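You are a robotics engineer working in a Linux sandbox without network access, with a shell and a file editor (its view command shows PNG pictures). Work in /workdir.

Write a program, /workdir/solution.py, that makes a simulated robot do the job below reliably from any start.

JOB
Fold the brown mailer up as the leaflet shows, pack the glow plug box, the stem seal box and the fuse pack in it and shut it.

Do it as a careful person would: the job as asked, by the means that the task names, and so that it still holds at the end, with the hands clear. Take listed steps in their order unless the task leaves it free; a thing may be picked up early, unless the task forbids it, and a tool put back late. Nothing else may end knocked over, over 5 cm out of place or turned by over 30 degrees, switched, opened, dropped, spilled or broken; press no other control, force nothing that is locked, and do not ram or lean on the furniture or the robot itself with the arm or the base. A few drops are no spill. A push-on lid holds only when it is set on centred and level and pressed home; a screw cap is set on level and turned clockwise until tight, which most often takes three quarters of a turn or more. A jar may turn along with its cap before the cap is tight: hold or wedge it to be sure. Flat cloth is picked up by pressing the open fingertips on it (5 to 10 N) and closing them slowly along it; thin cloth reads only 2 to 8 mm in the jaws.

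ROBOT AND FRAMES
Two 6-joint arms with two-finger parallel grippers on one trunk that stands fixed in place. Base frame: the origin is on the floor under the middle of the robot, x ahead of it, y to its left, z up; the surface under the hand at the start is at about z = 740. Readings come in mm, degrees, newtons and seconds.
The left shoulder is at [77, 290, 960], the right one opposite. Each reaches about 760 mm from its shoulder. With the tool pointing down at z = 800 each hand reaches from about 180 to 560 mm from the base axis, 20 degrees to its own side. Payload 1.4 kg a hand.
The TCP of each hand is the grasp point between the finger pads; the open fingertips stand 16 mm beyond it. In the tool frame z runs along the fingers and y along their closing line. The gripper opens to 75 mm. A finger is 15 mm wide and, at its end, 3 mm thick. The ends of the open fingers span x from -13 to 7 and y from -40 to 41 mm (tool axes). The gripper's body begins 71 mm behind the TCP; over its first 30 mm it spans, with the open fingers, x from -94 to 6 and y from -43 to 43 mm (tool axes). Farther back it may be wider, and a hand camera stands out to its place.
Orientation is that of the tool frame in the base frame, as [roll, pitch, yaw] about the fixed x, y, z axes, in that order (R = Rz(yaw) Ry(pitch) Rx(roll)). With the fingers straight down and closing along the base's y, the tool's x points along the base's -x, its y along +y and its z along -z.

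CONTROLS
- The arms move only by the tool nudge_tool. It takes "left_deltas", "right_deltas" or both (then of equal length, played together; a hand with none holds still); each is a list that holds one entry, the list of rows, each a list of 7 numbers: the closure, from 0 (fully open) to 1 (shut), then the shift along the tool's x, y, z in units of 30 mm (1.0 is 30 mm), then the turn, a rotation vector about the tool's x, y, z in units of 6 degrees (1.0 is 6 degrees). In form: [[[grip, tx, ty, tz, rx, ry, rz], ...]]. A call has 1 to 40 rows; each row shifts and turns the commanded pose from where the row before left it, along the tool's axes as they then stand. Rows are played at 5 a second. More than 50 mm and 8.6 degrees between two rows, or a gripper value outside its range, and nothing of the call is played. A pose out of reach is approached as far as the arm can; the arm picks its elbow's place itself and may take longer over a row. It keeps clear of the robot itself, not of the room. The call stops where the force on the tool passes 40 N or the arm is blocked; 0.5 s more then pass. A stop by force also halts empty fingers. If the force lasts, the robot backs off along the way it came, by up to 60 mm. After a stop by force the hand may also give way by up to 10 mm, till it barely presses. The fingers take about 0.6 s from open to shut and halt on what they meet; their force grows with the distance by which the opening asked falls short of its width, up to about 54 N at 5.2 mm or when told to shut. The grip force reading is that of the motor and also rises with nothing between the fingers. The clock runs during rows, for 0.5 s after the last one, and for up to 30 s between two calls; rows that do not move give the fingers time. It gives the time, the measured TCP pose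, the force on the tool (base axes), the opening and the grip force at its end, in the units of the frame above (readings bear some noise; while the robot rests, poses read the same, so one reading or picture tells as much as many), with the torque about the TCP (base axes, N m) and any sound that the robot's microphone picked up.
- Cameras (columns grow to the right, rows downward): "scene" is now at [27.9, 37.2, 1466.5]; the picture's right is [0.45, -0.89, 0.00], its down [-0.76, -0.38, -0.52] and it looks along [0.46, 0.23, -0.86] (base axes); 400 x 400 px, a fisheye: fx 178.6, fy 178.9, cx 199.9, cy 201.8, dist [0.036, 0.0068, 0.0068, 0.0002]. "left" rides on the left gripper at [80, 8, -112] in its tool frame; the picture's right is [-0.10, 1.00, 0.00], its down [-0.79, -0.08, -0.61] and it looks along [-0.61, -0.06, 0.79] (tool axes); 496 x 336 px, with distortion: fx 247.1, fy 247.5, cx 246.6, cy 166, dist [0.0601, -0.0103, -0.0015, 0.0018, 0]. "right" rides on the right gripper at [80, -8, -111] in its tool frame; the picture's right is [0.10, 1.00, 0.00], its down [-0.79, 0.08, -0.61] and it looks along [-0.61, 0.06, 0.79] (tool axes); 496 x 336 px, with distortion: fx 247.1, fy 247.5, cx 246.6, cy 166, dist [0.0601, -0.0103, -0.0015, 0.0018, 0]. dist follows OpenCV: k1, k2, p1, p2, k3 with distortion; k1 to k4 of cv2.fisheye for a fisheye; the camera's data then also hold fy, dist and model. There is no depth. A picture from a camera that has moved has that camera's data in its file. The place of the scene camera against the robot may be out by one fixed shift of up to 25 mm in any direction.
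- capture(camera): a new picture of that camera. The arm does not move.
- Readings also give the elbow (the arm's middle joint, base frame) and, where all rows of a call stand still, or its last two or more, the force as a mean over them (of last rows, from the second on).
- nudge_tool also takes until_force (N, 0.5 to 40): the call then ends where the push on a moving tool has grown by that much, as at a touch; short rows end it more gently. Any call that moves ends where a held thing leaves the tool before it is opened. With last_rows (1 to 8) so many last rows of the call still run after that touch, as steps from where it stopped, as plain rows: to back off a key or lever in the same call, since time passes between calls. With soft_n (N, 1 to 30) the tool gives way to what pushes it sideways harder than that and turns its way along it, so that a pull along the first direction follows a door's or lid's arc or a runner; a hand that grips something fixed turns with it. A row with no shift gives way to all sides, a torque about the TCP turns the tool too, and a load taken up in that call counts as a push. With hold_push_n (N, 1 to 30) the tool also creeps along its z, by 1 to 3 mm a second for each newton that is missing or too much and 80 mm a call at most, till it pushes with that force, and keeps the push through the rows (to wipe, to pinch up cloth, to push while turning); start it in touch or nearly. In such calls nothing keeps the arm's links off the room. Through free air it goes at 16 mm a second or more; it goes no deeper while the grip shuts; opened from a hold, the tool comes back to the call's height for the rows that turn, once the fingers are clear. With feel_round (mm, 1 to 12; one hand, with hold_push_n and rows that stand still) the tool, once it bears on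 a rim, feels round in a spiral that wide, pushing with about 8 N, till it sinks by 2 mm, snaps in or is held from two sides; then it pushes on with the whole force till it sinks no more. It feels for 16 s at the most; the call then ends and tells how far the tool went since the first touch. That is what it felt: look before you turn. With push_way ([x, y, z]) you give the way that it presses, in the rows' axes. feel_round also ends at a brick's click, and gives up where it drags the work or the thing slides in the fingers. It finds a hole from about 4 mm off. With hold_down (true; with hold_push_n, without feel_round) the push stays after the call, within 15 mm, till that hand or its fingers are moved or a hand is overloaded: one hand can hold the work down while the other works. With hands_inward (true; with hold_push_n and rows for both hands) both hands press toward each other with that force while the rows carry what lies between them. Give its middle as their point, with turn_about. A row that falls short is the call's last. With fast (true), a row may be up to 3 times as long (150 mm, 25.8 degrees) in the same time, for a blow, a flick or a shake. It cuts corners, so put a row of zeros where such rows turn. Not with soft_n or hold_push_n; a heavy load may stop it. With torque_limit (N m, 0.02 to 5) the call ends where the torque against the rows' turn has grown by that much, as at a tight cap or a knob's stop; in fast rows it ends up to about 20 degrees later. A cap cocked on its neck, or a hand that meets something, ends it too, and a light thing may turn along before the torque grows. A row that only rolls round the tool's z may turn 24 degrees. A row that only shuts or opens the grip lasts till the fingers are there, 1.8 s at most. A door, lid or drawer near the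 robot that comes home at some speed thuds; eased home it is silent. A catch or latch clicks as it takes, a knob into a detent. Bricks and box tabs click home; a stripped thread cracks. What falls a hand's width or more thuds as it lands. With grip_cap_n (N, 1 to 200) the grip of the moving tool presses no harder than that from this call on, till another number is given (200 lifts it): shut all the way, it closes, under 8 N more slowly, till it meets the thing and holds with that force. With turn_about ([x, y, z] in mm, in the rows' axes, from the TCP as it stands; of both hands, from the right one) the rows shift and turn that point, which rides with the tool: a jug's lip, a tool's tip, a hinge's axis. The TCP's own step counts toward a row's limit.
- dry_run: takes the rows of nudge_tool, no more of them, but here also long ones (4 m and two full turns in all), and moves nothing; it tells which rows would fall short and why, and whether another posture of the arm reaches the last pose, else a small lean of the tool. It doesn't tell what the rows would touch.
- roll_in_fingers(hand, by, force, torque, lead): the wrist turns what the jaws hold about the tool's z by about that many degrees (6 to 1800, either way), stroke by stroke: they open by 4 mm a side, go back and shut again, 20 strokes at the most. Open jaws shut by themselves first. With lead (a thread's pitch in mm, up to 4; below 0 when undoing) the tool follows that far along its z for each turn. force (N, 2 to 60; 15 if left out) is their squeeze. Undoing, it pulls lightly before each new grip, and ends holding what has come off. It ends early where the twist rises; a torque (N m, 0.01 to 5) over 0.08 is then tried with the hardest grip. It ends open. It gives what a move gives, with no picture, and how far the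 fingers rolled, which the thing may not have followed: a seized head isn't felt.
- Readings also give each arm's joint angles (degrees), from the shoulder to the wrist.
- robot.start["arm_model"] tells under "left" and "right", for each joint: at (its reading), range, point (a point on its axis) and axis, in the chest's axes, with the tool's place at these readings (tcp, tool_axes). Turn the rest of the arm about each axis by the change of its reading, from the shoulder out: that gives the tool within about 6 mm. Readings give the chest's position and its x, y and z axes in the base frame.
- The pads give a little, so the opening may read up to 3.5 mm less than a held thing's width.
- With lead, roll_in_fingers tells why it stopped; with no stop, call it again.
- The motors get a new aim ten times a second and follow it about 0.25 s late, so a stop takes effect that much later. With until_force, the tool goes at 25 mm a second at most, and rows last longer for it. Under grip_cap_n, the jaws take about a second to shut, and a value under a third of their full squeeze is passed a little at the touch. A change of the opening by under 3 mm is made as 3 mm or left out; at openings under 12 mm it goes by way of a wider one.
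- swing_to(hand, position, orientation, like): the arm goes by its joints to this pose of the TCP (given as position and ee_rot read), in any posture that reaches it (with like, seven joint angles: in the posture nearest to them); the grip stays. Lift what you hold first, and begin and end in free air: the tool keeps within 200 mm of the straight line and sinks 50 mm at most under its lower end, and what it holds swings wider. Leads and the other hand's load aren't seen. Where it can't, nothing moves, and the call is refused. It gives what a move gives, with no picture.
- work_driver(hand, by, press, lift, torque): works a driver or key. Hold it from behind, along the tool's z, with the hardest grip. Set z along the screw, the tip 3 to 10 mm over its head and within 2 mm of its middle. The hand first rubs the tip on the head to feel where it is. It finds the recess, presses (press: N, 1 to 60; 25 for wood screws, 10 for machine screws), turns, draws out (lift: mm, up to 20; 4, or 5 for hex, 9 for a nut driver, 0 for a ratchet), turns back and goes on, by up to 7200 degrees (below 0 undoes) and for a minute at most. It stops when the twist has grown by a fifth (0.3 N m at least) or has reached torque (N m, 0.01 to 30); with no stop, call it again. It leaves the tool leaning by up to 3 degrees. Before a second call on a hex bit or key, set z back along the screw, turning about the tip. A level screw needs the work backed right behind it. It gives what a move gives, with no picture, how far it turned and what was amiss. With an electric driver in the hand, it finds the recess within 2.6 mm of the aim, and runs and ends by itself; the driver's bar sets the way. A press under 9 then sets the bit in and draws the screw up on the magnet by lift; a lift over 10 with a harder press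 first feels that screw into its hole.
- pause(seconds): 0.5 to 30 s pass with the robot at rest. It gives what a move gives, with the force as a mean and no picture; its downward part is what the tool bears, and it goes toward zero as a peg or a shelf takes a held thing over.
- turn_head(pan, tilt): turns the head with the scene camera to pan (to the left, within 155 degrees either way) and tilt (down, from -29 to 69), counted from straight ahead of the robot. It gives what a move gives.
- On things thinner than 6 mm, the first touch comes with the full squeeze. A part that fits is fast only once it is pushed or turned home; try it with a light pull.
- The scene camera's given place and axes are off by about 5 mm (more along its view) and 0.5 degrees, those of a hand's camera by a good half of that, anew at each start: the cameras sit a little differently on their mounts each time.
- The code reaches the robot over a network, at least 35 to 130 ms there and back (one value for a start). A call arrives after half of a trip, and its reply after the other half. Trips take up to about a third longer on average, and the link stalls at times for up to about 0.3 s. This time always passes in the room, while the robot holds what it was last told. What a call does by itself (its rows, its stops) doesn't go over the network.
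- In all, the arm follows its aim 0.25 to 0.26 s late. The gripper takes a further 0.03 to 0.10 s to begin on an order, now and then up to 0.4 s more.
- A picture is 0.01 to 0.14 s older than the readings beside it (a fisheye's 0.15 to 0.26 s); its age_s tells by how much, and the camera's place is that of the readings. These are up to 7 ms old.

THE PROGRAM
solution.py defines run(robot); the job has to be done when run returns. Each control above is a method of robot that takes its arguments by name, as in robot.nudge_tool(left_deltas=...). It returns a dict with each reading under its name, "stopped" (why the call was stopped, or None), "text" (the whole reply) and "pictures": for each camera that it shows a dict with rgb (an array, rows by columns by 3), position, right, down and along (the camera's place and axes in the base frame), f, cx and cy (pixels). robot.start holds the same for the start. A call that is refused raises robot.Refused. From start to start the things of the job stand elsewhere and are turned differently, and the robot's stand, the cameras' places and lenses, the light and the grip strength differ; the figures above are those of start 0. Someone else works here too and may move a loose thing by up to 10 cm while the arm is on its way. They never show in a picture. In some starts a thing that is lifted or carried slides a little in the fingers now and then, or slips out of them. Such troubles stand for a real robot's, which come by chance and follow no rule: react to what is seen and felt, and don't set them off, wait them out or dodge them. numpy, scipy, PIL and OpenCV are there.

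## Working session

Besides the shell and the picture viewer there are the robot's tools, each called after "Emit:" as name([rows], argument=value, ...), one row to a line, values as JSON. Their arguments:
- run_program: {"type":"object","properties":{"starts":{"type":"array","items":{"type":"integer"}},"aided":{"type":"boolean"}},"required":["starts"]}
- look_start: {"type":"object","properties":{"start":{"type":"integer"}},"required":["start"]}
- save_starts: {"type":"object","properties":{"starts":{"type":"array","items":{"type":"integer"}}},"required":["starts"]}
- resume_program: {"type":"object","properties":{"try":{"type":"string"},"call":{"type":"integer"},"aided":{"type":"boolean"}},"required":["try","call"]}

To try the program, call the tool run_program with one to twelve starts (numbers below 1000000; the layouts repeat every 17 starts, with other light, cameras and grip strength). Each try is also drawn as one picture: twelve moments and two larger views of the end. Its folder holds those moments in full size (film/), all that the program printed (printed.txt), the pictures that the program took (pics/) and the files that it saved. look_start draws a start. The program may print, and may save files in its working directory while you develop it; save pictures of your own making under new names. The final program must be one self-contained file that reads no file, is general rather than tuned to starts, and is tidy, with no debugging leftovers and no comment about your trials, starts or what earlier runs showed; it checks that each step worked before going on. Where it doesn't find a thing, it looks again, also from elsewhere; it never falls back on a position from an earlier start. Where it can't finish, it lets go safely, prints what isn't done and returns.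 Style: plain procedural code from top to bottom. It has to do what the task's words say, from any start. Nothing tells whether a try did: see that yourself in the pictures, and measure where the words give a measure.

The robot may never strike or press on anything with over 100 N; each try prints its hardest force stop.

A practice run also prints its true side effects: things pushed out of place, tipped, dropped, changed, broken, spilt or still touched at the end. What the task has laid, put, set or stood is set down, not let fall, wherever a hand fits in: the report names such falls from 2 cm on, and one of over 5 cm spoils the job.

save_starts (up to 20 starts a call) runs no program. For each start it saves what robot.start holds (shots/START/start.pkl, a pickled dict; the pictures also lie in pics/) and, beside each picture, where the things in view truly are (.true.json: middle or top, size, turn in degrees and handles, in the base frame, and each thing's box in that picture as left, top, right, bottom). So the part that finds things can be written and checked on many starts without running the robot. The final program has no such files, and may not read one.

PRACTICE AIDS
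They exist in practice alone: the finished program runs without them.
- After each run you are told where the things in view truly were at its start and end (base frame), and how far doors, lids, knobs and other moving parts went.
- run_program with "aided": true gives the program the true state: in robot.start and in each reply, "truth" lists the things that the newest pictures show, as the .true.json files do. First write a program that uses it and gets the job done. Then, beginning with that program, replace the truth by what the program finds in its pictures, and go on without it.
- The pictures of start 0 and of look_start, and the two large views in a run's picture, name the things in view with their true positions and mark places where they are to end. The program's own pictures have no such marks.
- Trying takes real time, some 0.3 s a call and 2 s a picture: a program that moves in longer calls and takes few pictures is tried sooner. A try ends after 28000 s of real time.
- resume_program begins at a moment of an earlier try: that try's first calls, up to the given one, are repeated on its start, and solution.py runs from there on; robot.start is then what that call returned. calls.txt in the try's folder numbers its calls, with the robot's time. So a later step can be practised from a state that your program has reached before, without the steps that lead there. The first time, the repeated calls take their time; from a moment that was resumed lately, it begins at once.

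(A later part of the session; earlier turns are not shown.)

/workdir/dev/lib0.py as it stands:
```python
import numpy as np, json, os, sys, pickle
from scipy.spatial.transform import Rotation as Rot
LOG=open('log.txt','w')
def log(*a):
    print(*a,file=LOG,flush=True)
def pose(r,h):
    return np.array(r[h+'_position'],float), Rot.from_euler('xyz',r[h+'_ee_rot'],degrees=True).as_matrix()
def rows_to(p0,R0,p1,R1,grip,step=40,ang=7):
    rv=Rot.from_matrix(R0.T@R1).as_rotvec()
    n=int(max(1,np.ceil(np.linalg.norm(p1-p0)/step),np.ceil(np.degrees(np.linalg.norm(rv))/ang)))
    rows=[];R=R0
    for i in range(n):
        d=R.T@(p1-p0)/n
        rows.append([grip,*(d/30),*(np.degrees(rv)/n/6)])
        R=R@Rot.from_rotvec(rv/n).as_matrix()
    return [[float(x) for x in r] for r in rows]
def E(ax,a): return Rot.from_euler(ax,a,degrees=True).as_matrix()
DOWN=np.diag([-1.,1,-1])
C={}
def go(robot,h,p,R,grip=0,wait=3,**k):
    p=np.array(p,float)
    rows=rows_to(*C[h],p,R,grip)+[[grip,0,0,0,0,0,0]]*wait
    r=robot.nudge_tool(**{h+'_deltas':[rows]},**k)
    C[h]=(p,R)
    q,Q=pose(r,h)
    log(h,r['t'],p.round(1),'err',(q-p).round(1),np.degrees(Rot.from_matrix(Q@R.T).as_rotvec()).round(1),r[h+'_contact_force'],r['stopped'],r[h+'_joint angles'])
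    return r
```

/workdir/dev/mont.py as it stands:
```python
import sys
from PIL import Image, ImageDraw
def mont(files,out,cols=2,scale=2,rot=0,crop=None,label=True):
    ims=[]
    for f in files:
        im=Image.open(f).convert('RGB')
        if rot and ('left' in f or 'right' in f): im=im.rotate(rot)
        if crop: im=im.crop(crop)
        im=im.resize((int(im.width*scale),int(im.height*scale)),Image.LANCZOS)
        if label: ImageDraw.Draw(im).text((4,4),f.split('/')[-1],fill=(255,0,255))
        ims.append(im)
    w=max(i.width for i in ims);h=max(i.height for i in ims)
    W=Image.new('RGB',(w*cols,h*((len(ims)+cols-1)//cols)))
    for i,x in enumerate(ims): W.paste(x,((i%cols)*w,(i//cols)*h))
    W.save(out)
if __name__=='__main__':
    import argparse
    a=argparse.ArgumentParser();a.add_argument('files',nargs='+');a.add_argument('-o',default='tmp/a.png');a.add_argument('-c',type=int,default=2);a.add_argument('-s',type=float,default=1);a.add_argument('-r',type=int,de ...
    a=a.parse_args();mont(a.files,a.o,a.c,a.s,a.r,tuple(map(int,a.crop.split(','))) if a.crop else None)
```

View /workdir/tmp/a.png

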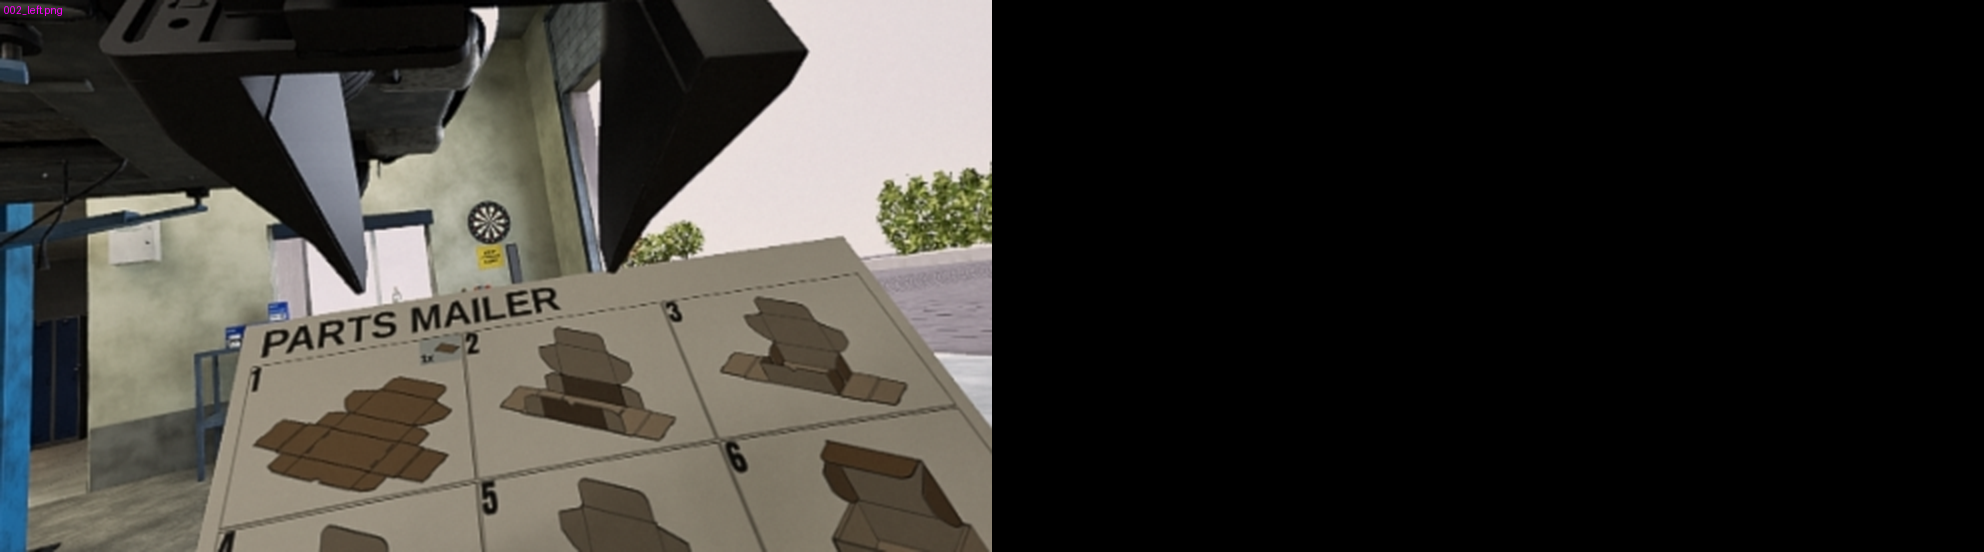

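View /workdir/tmp/b.png

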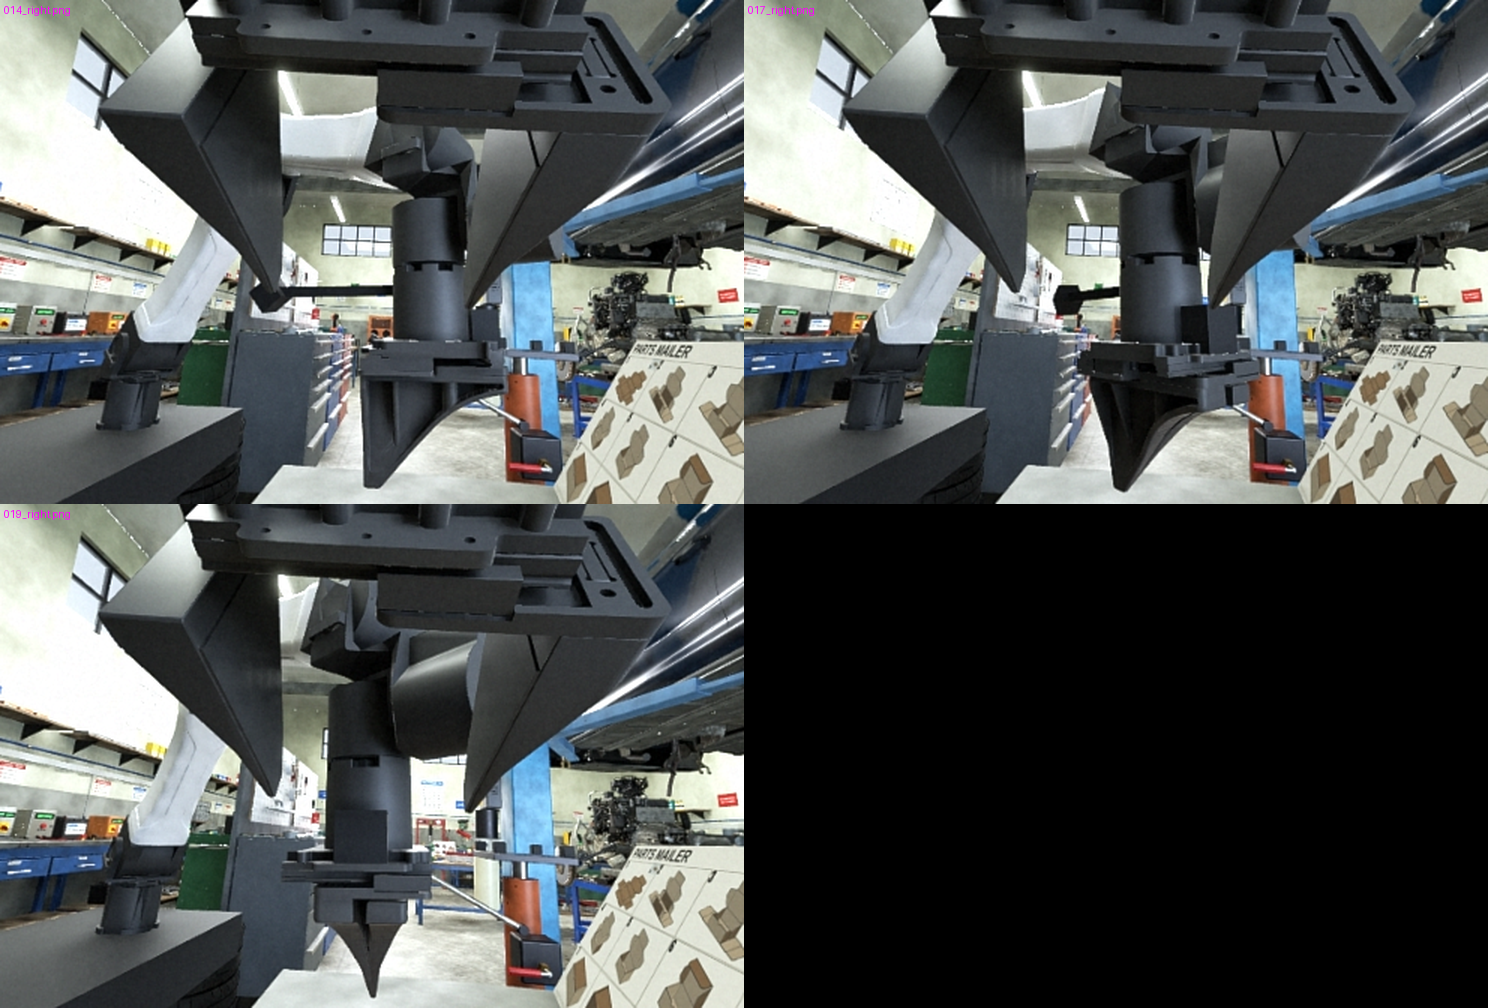

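```bash
cd /workdir; ls runs/005_start11/pics | grep png | tr '\n' ' '; P=runs/005_start11/pics; F=$(ls $P/00*_left.png | tail -2); python3 dev/mont.py $F -s 3 -c 1 -r 180 --crop 0,150,496,336
```

```text
000_left.png 000_right.png 000_scene.png 002_left.png 005_left.png 007_left.png 014_right.png 017_right.png 019_right.png 020_left.png 022_right.png 
```

View /workdir/tmp/a.png

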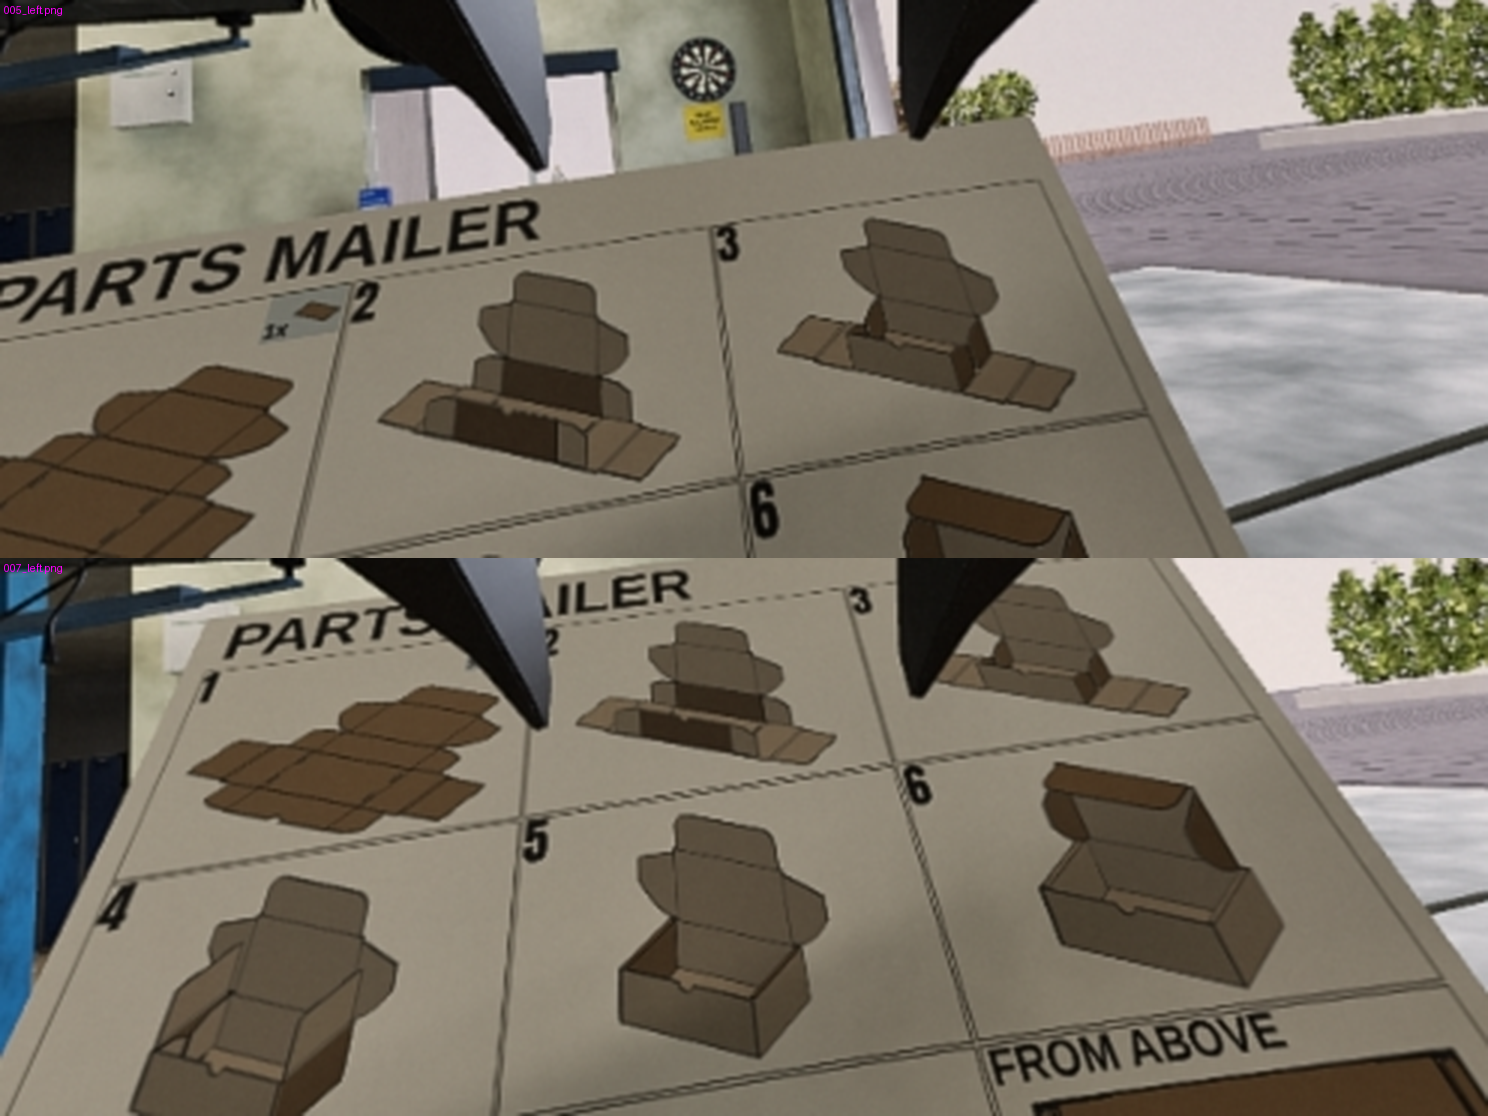

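```bash
cd /workdir
python3 - <<'EOF'
import json,numpy as np,collections
A=collections.defaultdict(list)
for i in range(17):
    T={}
    for c in ['scene','left','right']:
        for t in json.load(open(f'shots/{i}/pics/000_{c}.true.json'))['things']:
            T[t['name']]=t
    m=T['brown mailer'];c=np.array(m['centre'][:2]);a=np.radians(m['yaw'])
    # refine yaw by symmetric pairs
    for k in ['inner wall','wall top','outer wall','front ear']:
        l,r=T.get('brown mailer left '+k),T.get('brown mailer right '+k)
        if l and r:
            d=np.array(r['centre'][:2])-l['centre'][:2];a=np.arctan2(d[1],d[0]);break
    R=np.array([[np.cos(a),np.sin(a)],[-np.sin(a),np.cos(a)]])
    for k,t in T.items():
        if 'pivot' in t:
            h=t.get('handles',[t['centre']])[0]
            A[k].append(np.r_[R@(t['centre'][:2]-c),R@(t['pivot'][:2]-c),R@(h[:2]-c),R@t['axis'][:2],t['shut_open']])
    if 'leaflet' in T: print(i,T['leaflet'])
    print(i,[ (k,T[k]['centre']) for k in T if 'mailer' not in k and k not in('glow plug box','stem seal box','fuse pack')],end=';')
print()
for k in sorted(A): print(k,len(A[k]),np.mean(A[k],0).round(1))
EOF
grep -o '"name": "[a-z ]*"' runs/004_start11/log.txt | sort -u | tr '\n' ' '
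```

```text
0 [];1 [];2 [];3 [];4 [];5 [];6 [];7 [];8 [];9 [];10 [];11 [];12 [];13 [];14 [];15 [];16 [];
brown mailer back wall 10 [ 0.2 98.1 -0.  61.5  0.2 98.1  1.  -0.  90.   0. ]
brown mailer front wall 14 [  0.  -97.7   0.2 -61.5   0.  -97.7  -1.   -0.   90.    0. ]
brown mailer left back ear 14 [-127.5   96.5  -99.7   98.7 -149.3   92.8   -0.     1.    90.     0. ]
brown mailer left front ear 17 [-127.5  -96.7  -99.7  -98.9 -149.3  -92.8   -0.     1.    90.     0. ]
brown mailer left inner wall 15 [-2.190e+02 -1.000e-01 -1.829e+02 -1.000e-01 -2.473e+02 -0.000e+00
 -0.000e+00  1.000e+00  9.000e+01  0.000e+00]
brown mailer left lid wing 5 [-119.3  194.6  -91.6  193.  -147.9  206.6    0.     1.    90.     0. ]
brown mailer left outer wall 16 [-1.400e+02 -1.000e-01 -1.031e+02 -1.000e-01 -1.400e+02 -1.000e-01
 -0.000e+00  1.000e+00  9.000e+01  0.000e+00]
brown mailer left wall top 15 [-179.9   -0.  -176.2    0.  -179.9   -0.    -0.     1.    90.     0. ]
brown mailer lid 7 [  0.2 194.4  -0.  134.5   0.2 194.4   1.    0.   90.    0. ]
brown mailer right back ear 15 [127.8  96.6  99.9  98.7 149.4  92.7   0.   -1.   90.    0. ]
brown mailer right front ear 13 [127.7 -96.6  99.9 -98.9 149.3 -92.8   0.   -1.   90.    0. ]
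brown mailer right inner wall 10 [ 2.193e+02 -2.000e-01  1.832e+02 -1.000e-01  2.475e+02 -2.000e-01
  0.000e+00 -1.000e+00  9.000e+01  0.000e+00]
brown mailer right lid wing 7 [119.6 194.4  92.1 192.8 148.1 206.3   0.   -1.   90.    0. ]
brown mailer right outer wall 13 [ 1.401e+02  0.000e+00  1.032e+02 -1.000e-01  1.401e+02  0.000e+00
  0.000e+00 -1.000e+00  9.000e+01  0.000e+00]
brown mailer right wall top 12 [ 1.799e+02 -1.000e-01  1.763e+02 -1.000e-01  1.799e+02 -1.000e-01
  0.000e+00 -1.000e+00  9.000e+01  0.000e+00]
brown mailer tuck flap 5 [ 1.000e-01  2.875e+02  1.000e-01  2.540e+02  0.000e+00  3.123e+02
  1.000e+00 -0.000e+00  9.000e+01  0.000e+00]
"name": "brown mailer back wall" "name": "brown mailer front wall" "name": "brown mailer inside" "name": "brown mailer left front ear" "name": "brown mailer left inner wall" "name": "brown mailer lid" "name": "brown mailer right back ear" "name": "brown mailer right front ear" "name": "brown mailer right inner wall" "name": "brown mailer right lid wing" "name": "brown mailer right outer wall" "name": "brown mailer right wall top" "name": "brown mailer" "name": "fuse pack" "name": "glow plug box" "name": "stem seal box" 
```

```bash
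cd /workdir; cat >> dev/lib0.py <<'EOF'
REC=[]
def snap(robot,cam,r=None):
    c=robot.capture(camera=cam)
    REC.append(dict(cam=cam,pic=c['pictures'][cam],truth=c.get('truth'),r={k:v for k,v in (r or {}).items() if k not in('pictures','truth')}))
    pickle.dump(REC,open('rec.pkl','wb'))
    return c
def parts(c):
    return {t['name'][13:]:t['now'] for t in c['truth'] if 'now' in t}
EOF
cat dev/lib0.py > solution.py; cat >> solution.py <<'EOF'
def run(robot):
    for h in ('left','right'): C[h]=pose(robot.start,h)
    go(robot,'right',[300,-380,1000],DOWN,0)
    for p,yaw,pitch,g in [([330,100,950],0,15,0),([450,80,930],0,15,0),([560,20,900],0,0,0),([400,170,860],0,15,1),([480,170,860],0,0,1),([450,120,830],-90,0,1),([450,130,830],-90,-30,1),([450,130,830],-45,-30,1),([330,60,800],0,0,1),([330,60,800],0,-30,1)]:
        r=go(robot,'left',p,E('z',yaw)@E('y',pitch)@DOWN,g)
        snap(robot,'left',r)
    go(robot,'left',[300,380,1000],DOWN,0)
    for p,yaw,pitch,g in [([330,-100,950],0,15,0),([450,-80,930],0,15,0),([560,-80,900],0,0,0),([400,-130,860],0,15,1),([560,-130,860],0,0,1),([400,-60,830],90,0,1),([400,-60,830],90,-30,1),([400,-60,830],45,-30,1),([330,0,800],0,0,1),([330,0,800],0,-30,1)]:
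        r=go(robot,'right',p,E('z',yaw)@E('y',pitch)@DOWN,g)
        snap(robot,'right',r)
    r=go(robot,'right',[300,-380,1000],DOWN,0)
    r=robot.turn_head(pan=0,tilt=60)
    snap(robot,'scene',r)
EOF
```

```text
(no output)
```

Emit:
run_program(starts=[0], aided=true)

```text
start 0: the program ran to its end; ended at 56 s after 45 calls; force stops 0; side effects: none; picture: runs/006_start0/film.png
truly, at the start (base frame, mm): brown mailer middle [425.0, 25.0, 741.0], turned -102.0 degrees; glow plug box middle [462.0, 378.0, 748.0], turned -87.0 degrees; brown mailer inside top [428.0, 24.0, 743.0], turned -102.0 degrees; stem seal box middle [365.0, -343.0, 748.0], turned 170.0 degrees; fuse pack middle [514.0, -360.0, 748.0], turned 35.0 degrees; brown mailer right inner wall middle [380.0, -190.0, 741.0], turned to 0.0 degrees (shut 90.0, open 0.0); brown mailer right wall top middle [388.0, -151.0, 741.0], turned to 0.0 degrees (shut 90.0, open 0.0); brown mailer left front ear middle [356.0, 170.0, 741.0], turned to -0.0 degrees (shut 90.0, open 0.0); brown mailer front wall middle [329.0, 45.0, 741.0], turned to 0.0 degrees (shut 90.0, open 0.0); brown mailer right outer wall middle [396.0, -112.0, 741.0], turned to 0.0 degrees (shut 90.0, open 0.0); brown mailer right front ear middle [304.0, -80.0, 741.0], turned to -0.0 degrees (shut 90.0, open 0.0); brown mailer left outer wall middle [453.0, 162.0, 741.0], turned to 0.0 degrees (shut 90.0, open 0.0); brown mailer right back ear middle [493.0, -120.0, 741.0], turned to 0.0 degrees (shut 90.0, open 0.0); brown mailer left wall top middle [461.0, 201.0, 741.0], turned to 0.0 degrees (shut 90.0, open 0.0); brown mailer left inner wall middle [469.0, 239.0, 741.0], turned to 0.0 degrees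 (shut 90.0, open 0.0); brown mailer left back ear middle [545.0, 130.0, 741.0], turned to 0.0 degrees (shut 90.0, open 0.0)
truly, at the end (base frame, mm): brown mailer middle [425.0, 25.0, 741.0], turned -102.0 degrees; glow plug box middle [462.0, 378.0, 748.0], turned -87.0 degrees; brown mailer inside top [428.0, 24.0, 743.0], turned -102.0 degrees; stem seal box middle [365.0, -343.0, 748.0], turned 170.0 degrees; fuse pack middle [514.0, -360.0, 748.0], turned 35.0 degrees; brown mailer left front ear middle [356.0, 170.0, 741.0], turned to -0.0 degrees (shut 90.0, open 0.0); brown mailer front wall middle [329.0, 45.0, 741.0], turned to 0.0 degrees (shut 90.0, open 0.0); brown mailer left outer wall middle [453.0, 162.0, 741.0], turned to 0.0 degrees (shut 90.0, open 0.0); brown mailer left inner wall middle [469.0, 239.0, 741.0], turned to 0.0 degrees (shut 90.0, open 0.0); brown mailer right front ear middle [304.0, -80.0, 741.0], turned to -0.0 degrees (shut 90.0, open 0.0); brown mailer right inner wall middle [380.0, -190.0, 741.0], turned to 0.0 degrees (shut 90.0, open 0.0); brown mailer left back ear middle [545.0, 130.0, 741.0], turned to 0.0 degrees (shut 90.0, open 0.0); brown mailer right wall top middle [388.0, -151.0, 741.0], turned to 0.0 degrees (shut 90.0, open 0.0)
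truly, parts that move: brown mailer right inner wall turns from 90 (shut) to 0 (open) degrees: 0 at the start, 0 to 0 on the way, 0 at the end; brown mailer right wall top turns from 90 (shut) to 0 (open) degrees: 0 at the start, 0 to 0 on the way, 0 at the end; brown mailer left front ear turns from 90 (shut) to 0 (open) degrees: -0 at the start, -0 to -0 on the way, -0 at the end; brown mailer front wall turns from 90 (shut) to 0 (open) degrees: 0 at the start, 0 to 0 on the way, 0 at the end; brown mailer right outer wall turns from 90 (shut) to 0 (open) degrees: 0 at the start, 0 to 0 on the way, 0 at the end; brown mailer right front ear turns from 90 (shut) to 0 (open) degrees: -0 at the start, -0 to -0 on the way, -0 at the end; brown mailer left outer wall turns from 90 (shut) to 0 (open) degrees: 0 at the start, 0 to 0 on the way, 0 at the end; brown mailer right back ear turns from 90 (shut) to 0 (open) degrees: 0 at the start, 0 to 0 on the way, 0 at the end
```

```bash
cd /workdir; cut -c1-150 runs/006_start0/log.txt | head -12; cat > dev/cam.py <<'EOF'
import numpy as np, cv2
from scipy.spatial.transform import Rotation as Rot
def cam_pose(pic):
    R=np.column_stack([pic['right'],pic['down'],pic['along']]).astype(float)
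    u,_,v=np.linalg.svd(R)
    return np.array(pic['position'],float),u@v
def project(pic,P,pose=None):
    p,R=pose or cam_pose(pic)
    q=(np.asarray(P,float)-p)@R
    k=pic['dist']
    if pic['model']=='fisheye':
        r=np.hypot(q[...,0],q[...,1])+1e-9;t=np.arctan2(r,q[...,2]);t2=t*t
        s=t*(1+t2*(k[0]+t2*(k[1]+t2*(k[2]+t2*k[3]))))/r
        x,y=q[...,0]*s,q[...,1]*s
    else:
        z=np.maximum(q[...,2],1e-3);a,b=np.clip(q[...,0]/z,-1.6,1.6),np.clip(q[...,1]/z,-1.6,1.6);r2=a*a+b*b
        s=1+r2*(k[0]+r2*(k[1]+r2*k[4]))
        x=a*s+2*k[2]*a*b+k[3]*(r2+2*a*a);y=b*s+k[2]*(r2+2*b*b)+2*k[3]*a*b
    return np.stack([pic['f']*x+pic['cx'],pic['fy']*y+pic['cy']],-1)
def Rz(a): return Rot.from_euler('z',a,degrees=True).as_matrix()
def ortho(pic,c,yaw,pose=None,s=2,x=(-280,280),y=(-160,340),z=743):
    X,Y=np.meshgrid(np.arange(x[0],x[1],1/s),np.arange(y[1],y[0],-1/s))
    P=np.stack([X,Y,0*X],-1)@Rz(yaw).T+[c[0],c[1],z]
    uv=project(pic,P,pose).astype(np.float32)
    return cv2.remap(pic['rgb'],uv[...,0],uv[...,1],cv2.INTER_CUBIC)
EOF
python3 - <<'EOF'
import sys;sys.path.insert(0,'dev')
from cam import *
import pickle
from PIL import Image
rec=pickle.load(open('runs/006_start0/rec.pkl','rb'))
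ims=[]
for i in [0,1,2,10,11,20]:
    im=ortho(rec[i]['pic'],(424.6,24.8),-101.8,s=1.1).copy()
    f=lambda x,y:(int((x+280)*1.1),int((340-y)*1.1))
    cv2.rectangle(im,f(-103,-61.5),f(103,61.5),(255,0,255),1)
    cv2.rectangle(im,f(-92,134.5),f(92,254),(255,0,255),1)
    cv2.rectangle(im,f(-255,-61.5),f(255,61.5),(0,255,255),1)
    ims.append(im)
Image.fromarray(np.vstack([np.hstack(ims[:3]),np.hstack(ims[3:])])).save('tmp/a.png')
EOF
```

```text
right 2.4 [ 300. -380. 1000.] err [ 1.2  0.  -1.8] [-0.1  0.1 -0.6] [-0.8, 0.2, -2.3] None [-15.7, 5.4, 0.0, 94.8, 79.9, 90.1, -15.1]
left 4.2 [330. 100. 950.] err [ 0.8  0.1 -1.7] [ 0.2 -1.1  0.5] [-3.9, 1.7, -1.1] None [29.5, 34.6, 0.0, 70.6, 87.1, 83.3, 29.2]
left 5.1 [450.  80. 930.] err [-119.1   20.1   18.3] [ 0.2 -1.1  0.5] [-4.6, 1.5, -1.1] None [29.4, 34.6, 0.0, 70.6, 87.1, 83.3, 29.2]
left 6.6 [560.  20. 900.] err [-139.6   30.8   24.1] [-1.1  1.8 -0.6] [-6.3, 3.2, -1.9] None [31.1, 53.1, 0.0, 40.6, 87.3, 88.1, 30.5]
left 9.1 [400. 170. 860.] err [-142.7   31.    26.9] [0.3 2.2 0.5] [2.3, -1.5, 0.7] None [18.9, 17.2, 0.0, 112.1, 67.1, 84.6, 18.7]
left 10.9 [480. 170. 860.] err [-144.7   29.7   25.6] [-0.5  2.3  0.8] [-3.1, 0.4, -1.2] None [16.8, 19.0, 0.0, 104.7, 58.4, 88.8, 17.6]
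left 14.8 [450. 120. 830.] err [-144.3   33.5   25.7] [0.1 2.4 0.7] [2.8, -1.7, -0.3] None [36.9, 16.7, 0.0, 114.7, 50.5, 88.6, -52.4]
left 17.2 [450. 130. 830.] err [-145.2   34.    24.7] [0.4 2.5 0.7] [2.8, -1.6, -0.2] None [20.1, 4.3, 0.0, 130.3, 36.3, 61.6, -66.2]
left 19.9 [450. 130. 830.] err [-145.7   32.3   24.7] [-0.2  2.6 -0.4] [2.7, 0.0, -0.6] None [25.5, -4.8, 0.0, 140.8, 17.7, 79.0, -16.8]
left 22.8 [330.  60. 800.] err [-142.7   32.2   30.1] [-0.4  1.3 -0.4] [-1.6, 3.6, 0.3] None [49.8, 10.7, 0.0, 129.6, 40.3, 88.8, 49.4]
left 25.1 [330.  60. 800.] err [-146.    32.5   29.9] [ 0.1  3.6 -0.4] [1.1, -3.1, 0.5] None [66.7, -1.9, 0.0, 143.0, 27.7, 114.1, 63.9]
left 26.8 [ 300.  380. 1000.] err [-118.9 -140.1  -79.3] [ -0.1 -14.7   2. ] [-0.1, 0.2, -2.1] None [25.9, -35.7, 0.0, 141.7, 60.8, 96.5, 27.2]
```

View /workdir/tmp/a.png

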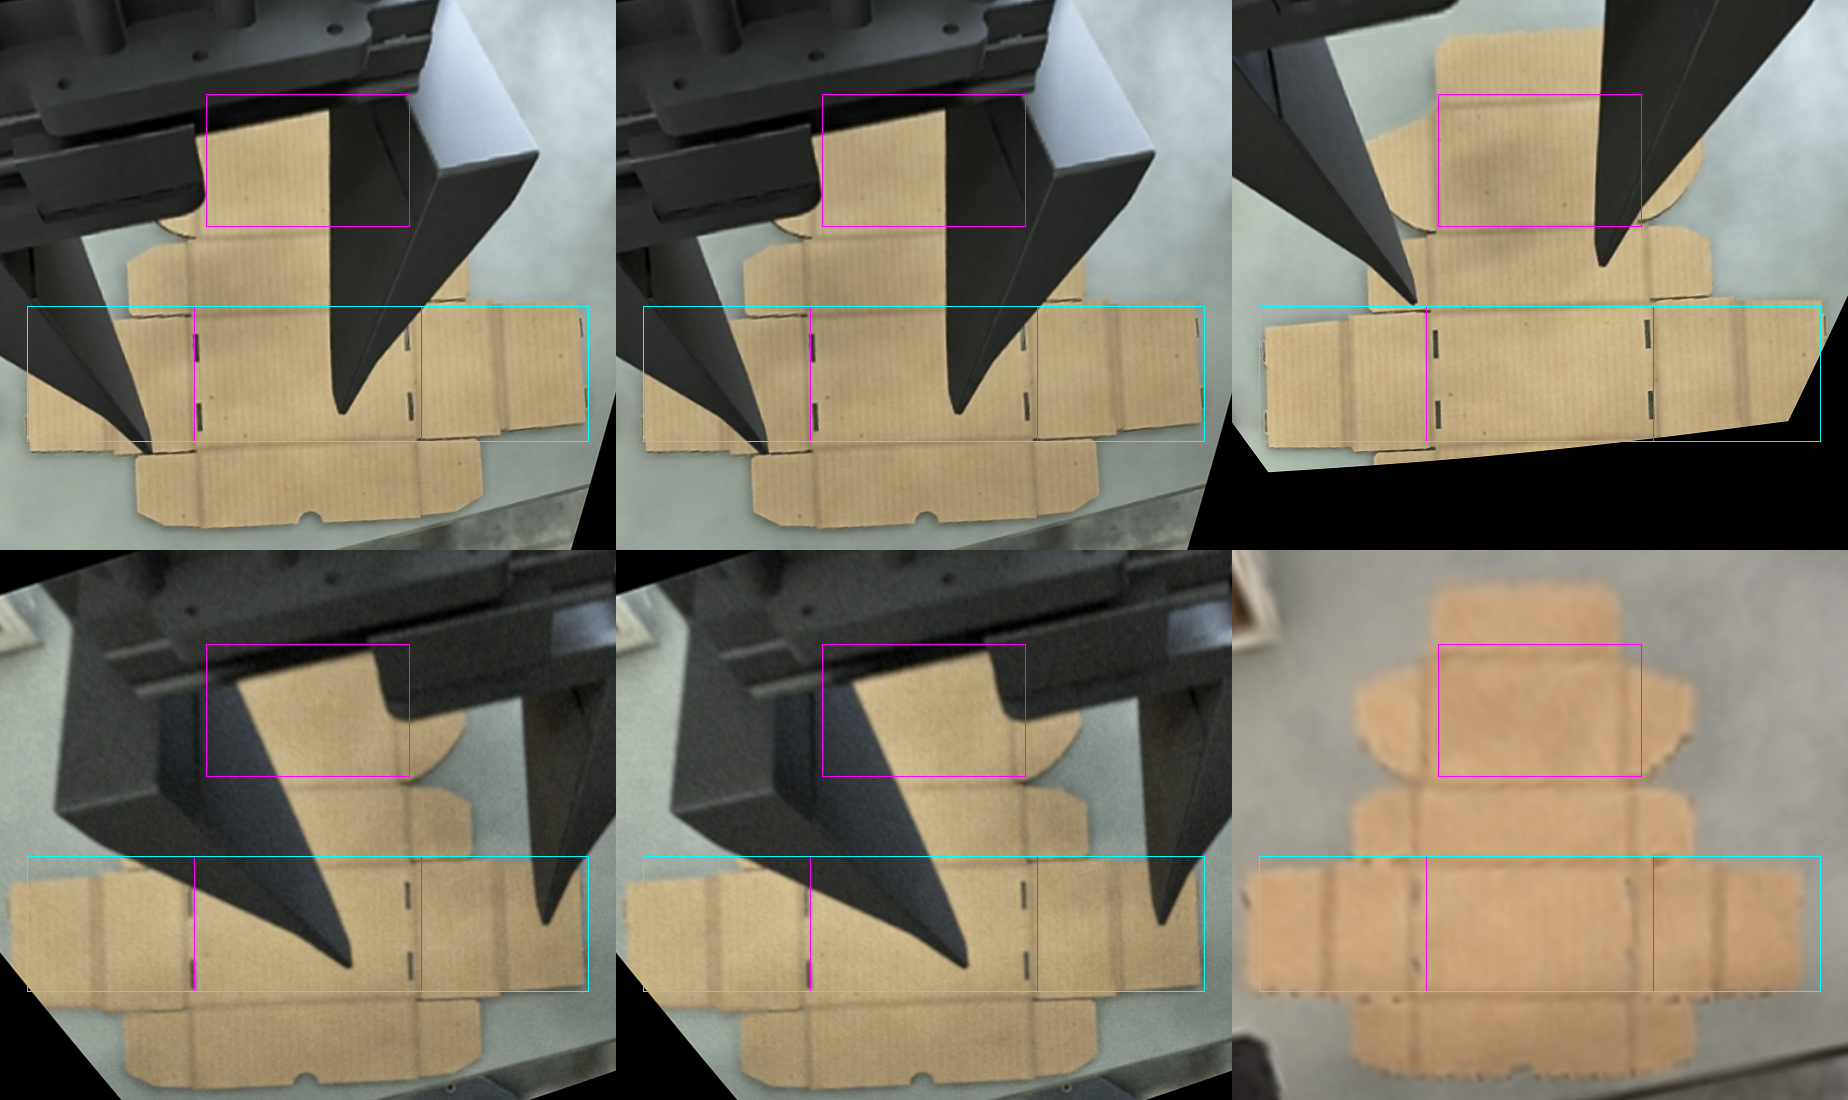

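```bash
cd /workdir; python3 - <<'EOF'
import sys;sys.path.insert(0,'dev')
from cam import *
import json
from PIL import Image
def load(f):
    d=json.load(open(f+'.json'));d['rgb']=np.array(Image.open(f+'.png').convert('RGB'));return d
DOWN=np.diag([-1.,1,-1])
ims=[]
for n,yaw,plane in [('014',0,'xz'),('019',-90,'yz'),('022',-90,'yz')]:
    pic=load(f'runs/005_start11/pics/{n}_right')
    R=Rz(yaw)@DOWN;p=np.array([398.5,61,901])
    s=3
    a,z=np.meshgrid(np.arange(-120,110,1/s),np.arange(-250,40,1/s))
    L=np.stack([a,0*a,z],-1) if plane=='xz' else np.stack([0*a-10,a,z],-1)
    uv=project(pic,L@R.T+p).astype(np.float32)
    im=cv2.remap(pic['rgb'],uv[...,0],uv[...,1],cv2.INTER_CUBIC)
    im=(255*(im/255.)**0.6).astype(np.uint8)
    for v in range(-120,110,20): cv2.line(im,((v+120)*s,0),((v+120)*s,900),(255,0,0) if v==0 else (0,200,200),1)
    for v in range(-240,40,20): cv2.line(im,(0,(v+250)*s),(900,(v+250)*s),(255,0,0) if v==0 else (0,200,200),1)
    ims.append(im)
Image.fromarray(np.hstack(ims)).save('tmp/a.png')
EOF
```

```text
(no output)
```

View /workdir/tmp/a.png

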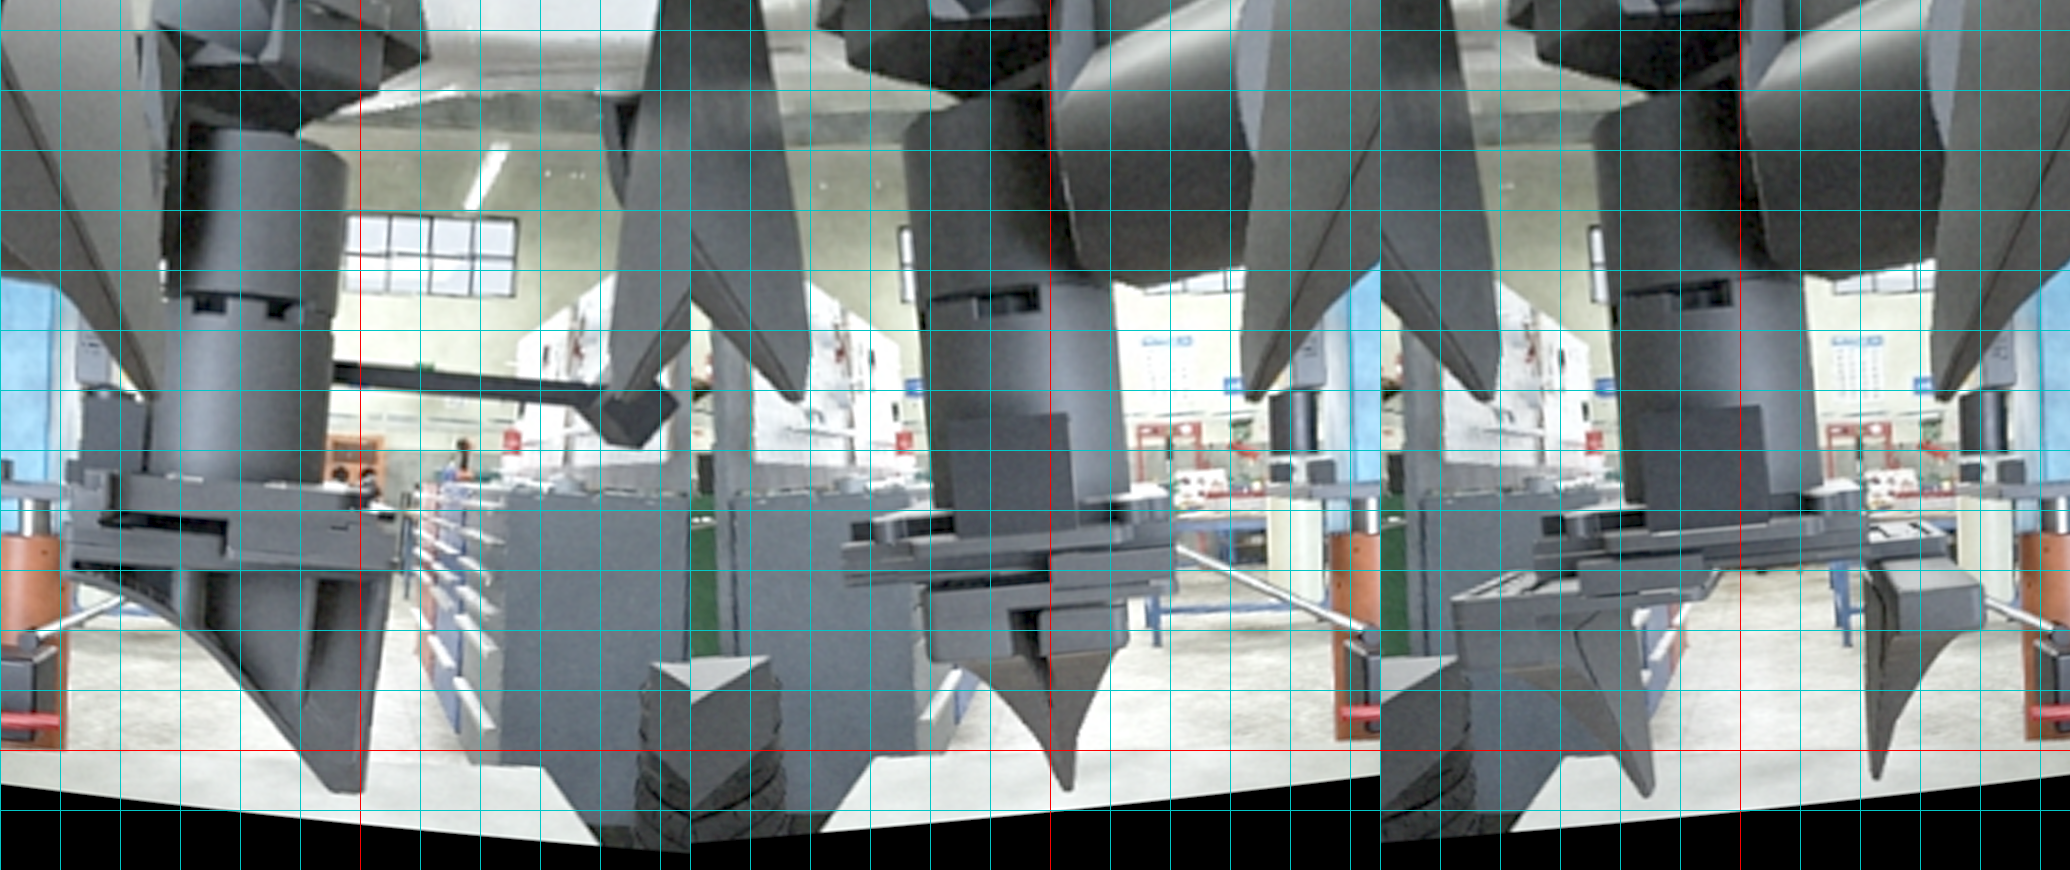

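```bash
cd /workdir
cat > dev/kin.py <<'EOF'
import numpy as np, pickle
from scipy.spatial.transform import Rotation as Rot
S0=pickle.load(open('/workdir/shots/0/start.pkl','rb'))
AM=S0['arm_model']; CH=np.array([0,0,960.])
J=[0,1,3,4,5,6]
def rodr(a,t):
    K=np.array([[0,-a[2],a[1]],[a[2],0,-a[0]],[-a[1],a[0],0]])
    return np.eye(3)+np.sin(t)*K+(1-np.cos(t))*K@K
def fk(h,q,full=False):
    m=AM[h];R=np.eye(3);t=CH.copy();ax=[];pt=[]
    for i,j in enumerate(J):
        a=np.array(m['axis'][j]);a/=np.linalg.norm(a);p=np.array(m['point'][j])
        ax.append(R@a);pt.append(R@p+t)
        Q=rodr(a,np.radians(q[i]-m['at'][j]))
        t=R@(p-Q@p)+t;R=R@Q
    p=R@np.array(m['tcp'])+t;T=R@np.array(m['tool_axes']).T
    return (p,T,np.array(ax),np.array(pt)) if full else (p,T)
LIM={h:np.array(AM[h]['range'])[J] for h in AM}
def ik(h,p,R,q=None):
    q=np.array([10,20,90,50,90,0.]) if q is None else np.array(q,float)
    for it in range(60):
        c,T,ax,pt=fk(h,q,True)
        e=np.r_[p-c,200*Rot.from_matrix(R@T.T).as_rotvec()]
        if np.linalg.norm(e)<0.05: break
        Jm=np.vstack([np.cross(ax,c-pt).T,200*ax.T])
        d=np.linalg.solve(Jm.T@Jm+25*np.eye(6),Jm.T@e)
        q=q+np.degrees(d)*min(1,0.4/np.abs(d).max())
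    q=(q+180)%360-180
    m=np.minimum(q-LIM[h][:,0],LIM[h][:,1]-q)
    return q,np.linalg.norm(e),m.min()
def E(ax,a): return Rot.from_euler(ax,a,degrees=True).as_matrix()
DOWN=np.diag([-1.,1,-1])
if __name__=='__main__':
    np.set_printoptions(precision=1,suppress=True,linewidth=150)
    for s in (1,5,9):
        S=pickle.load(open(f'/workdir/shots/{s}/start.pkl','rb'))
        for h in AM:
            p,T=fk(h,np.array(S[h+'_joint angles'])[J]);print(p-S[h+'_position'],Rot.from_matrix(T).as_euler('xyz',degrees=True),S[h+'_ee_rot'])
    for h in ['right']:
      for name,R in [('down',DOWN),('fwd30',E('y',-30)@DOWN),('back20',E('y',20)@DOWN),('back40',E('y',40)@DOWN),('in30',E('z',90)@E('y',-30)@DOWN),('in60',E('z',90)@E('y',-60)@DOWN),('out30 yaw90',E('z',90)@E('y',30)@DOWN),('yaw-90',E('z',-90)@DOWN),('yaw-90 in30',E('z',-90)@E('y',30)@DOWN),('yaw180',E('z',150)@DOWN)]:
        print(name)
        for z in (756,830,900):
          print(z,' | '.join(''.join('#' if (lambda r:r[1]<1 and r[2]>2)(ik(h,np.array([x,y,z]),R)) else '.' for x in range(200,701,50)) for y in (200,100,0,-100,-200,-300)))
EOF
python3 dev/kin.py
```

```text
[0.  0.1 0.3] [-179.4    0.4  179.4] [-179.4, 0.4, 179.4]
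[ 0.2  0.5 -0.1] [ 179.5    0.2 -179.6] [179.6, 0.2, -179.5]
[ 0.2  0.2 -0.3] [-179.8    0.5  179.6] [-179.8, 0.5, 179.5]
[-0.4 -0.2 -0. ] [ 179.6    0.3 -179.6] [179.6, 0.4, -179.5]
[-0.   0.4 -0.3] [179.8   0.5 179.6] [179.8, 0.5, 179.5]
[-0.  -0.2 -0. ] [ 179.6    0.1 -179.5] [179.6, 0.2, -179.5]
down
756 #.......... | ####....... | ######..... | #######.... | #######.... | ########...
830 ........... | ####....... | #####...... | #######.... | #######.... | #######....
900 ........... | ###........ | #####...... | ######..... | ######..... | #######....
fwd30
756 ###........ | #######.... | ########... | #########.. | ##########. | ..########.
830 ###........ | ######..... | ########... | #########.. | ##########. | ##########.
900 #.......... | ######..... | ########... | #########.. | #########.. | ##########.
back20
756 ........... | ##......... | ####....... | #####...... | ######..... | ######.....
830 ........... | ##......... | ###........ | #####...... | #####...... | #####......
900 ........... | #.......... | ##......... | ###........ | ####....... | ####.......
back40
756 ........... | #.......... | ##......... | ###........ | ####....... | ####.......
830 ........... | ........... | #.......... | ##......... | ###........ | ###........
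900 ........... | ........... | ........... | #.......... | #.......... | ##.........
in30
756 ####....... | ######..... | ########... | ########... | ########... | ########...
830 ####....... | ######..... | #######.... | ########... | ########... | ########...
900 ####....... | ######..... | #######.... | ########... | ########... | #######....
in60
756 #######.... | ########... | #########.. | #########.. | ########... | ...........
830 #######.... | ########... | #########.. | #########.. | ########... | ...........
900 #######.... | ########... | ########... | ########... | ########... | ...........
out30 yaw90
756 ........... | ........... | ###........ | #####...... | #######.... | ########...
830 ........... | ........... | #.......... | #####...... | #######.... | ########...
900 ........... | ........... | ........... | ###........ | ######..... | #######....
yaw-90
756 ........... | ........... | ........... | ....####... | ########... | ########...
830 ........... | ........... | ........... | ....####... | ########... | ########...
900 ........... | ........... | ........... | ....###.... | ########... | ########...
yaw-90 in30
756 ........... | ........... | ......##... | .#######... | ########... | ########...
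830 ........... | ........... | ......##... | .#######... | ########... | ########...
900 ........... | ........... | ......##... | .#######... | ########... | #######....
yaw180
756 #.......... | #####...... | #######.... | #####...... | ##......... | ...........
830 ........... | #####...... | #######.... | #####...... | ##......... | ...........
900 ........... | ####....... | ######..... | #####...... | ##......... | ...........
```

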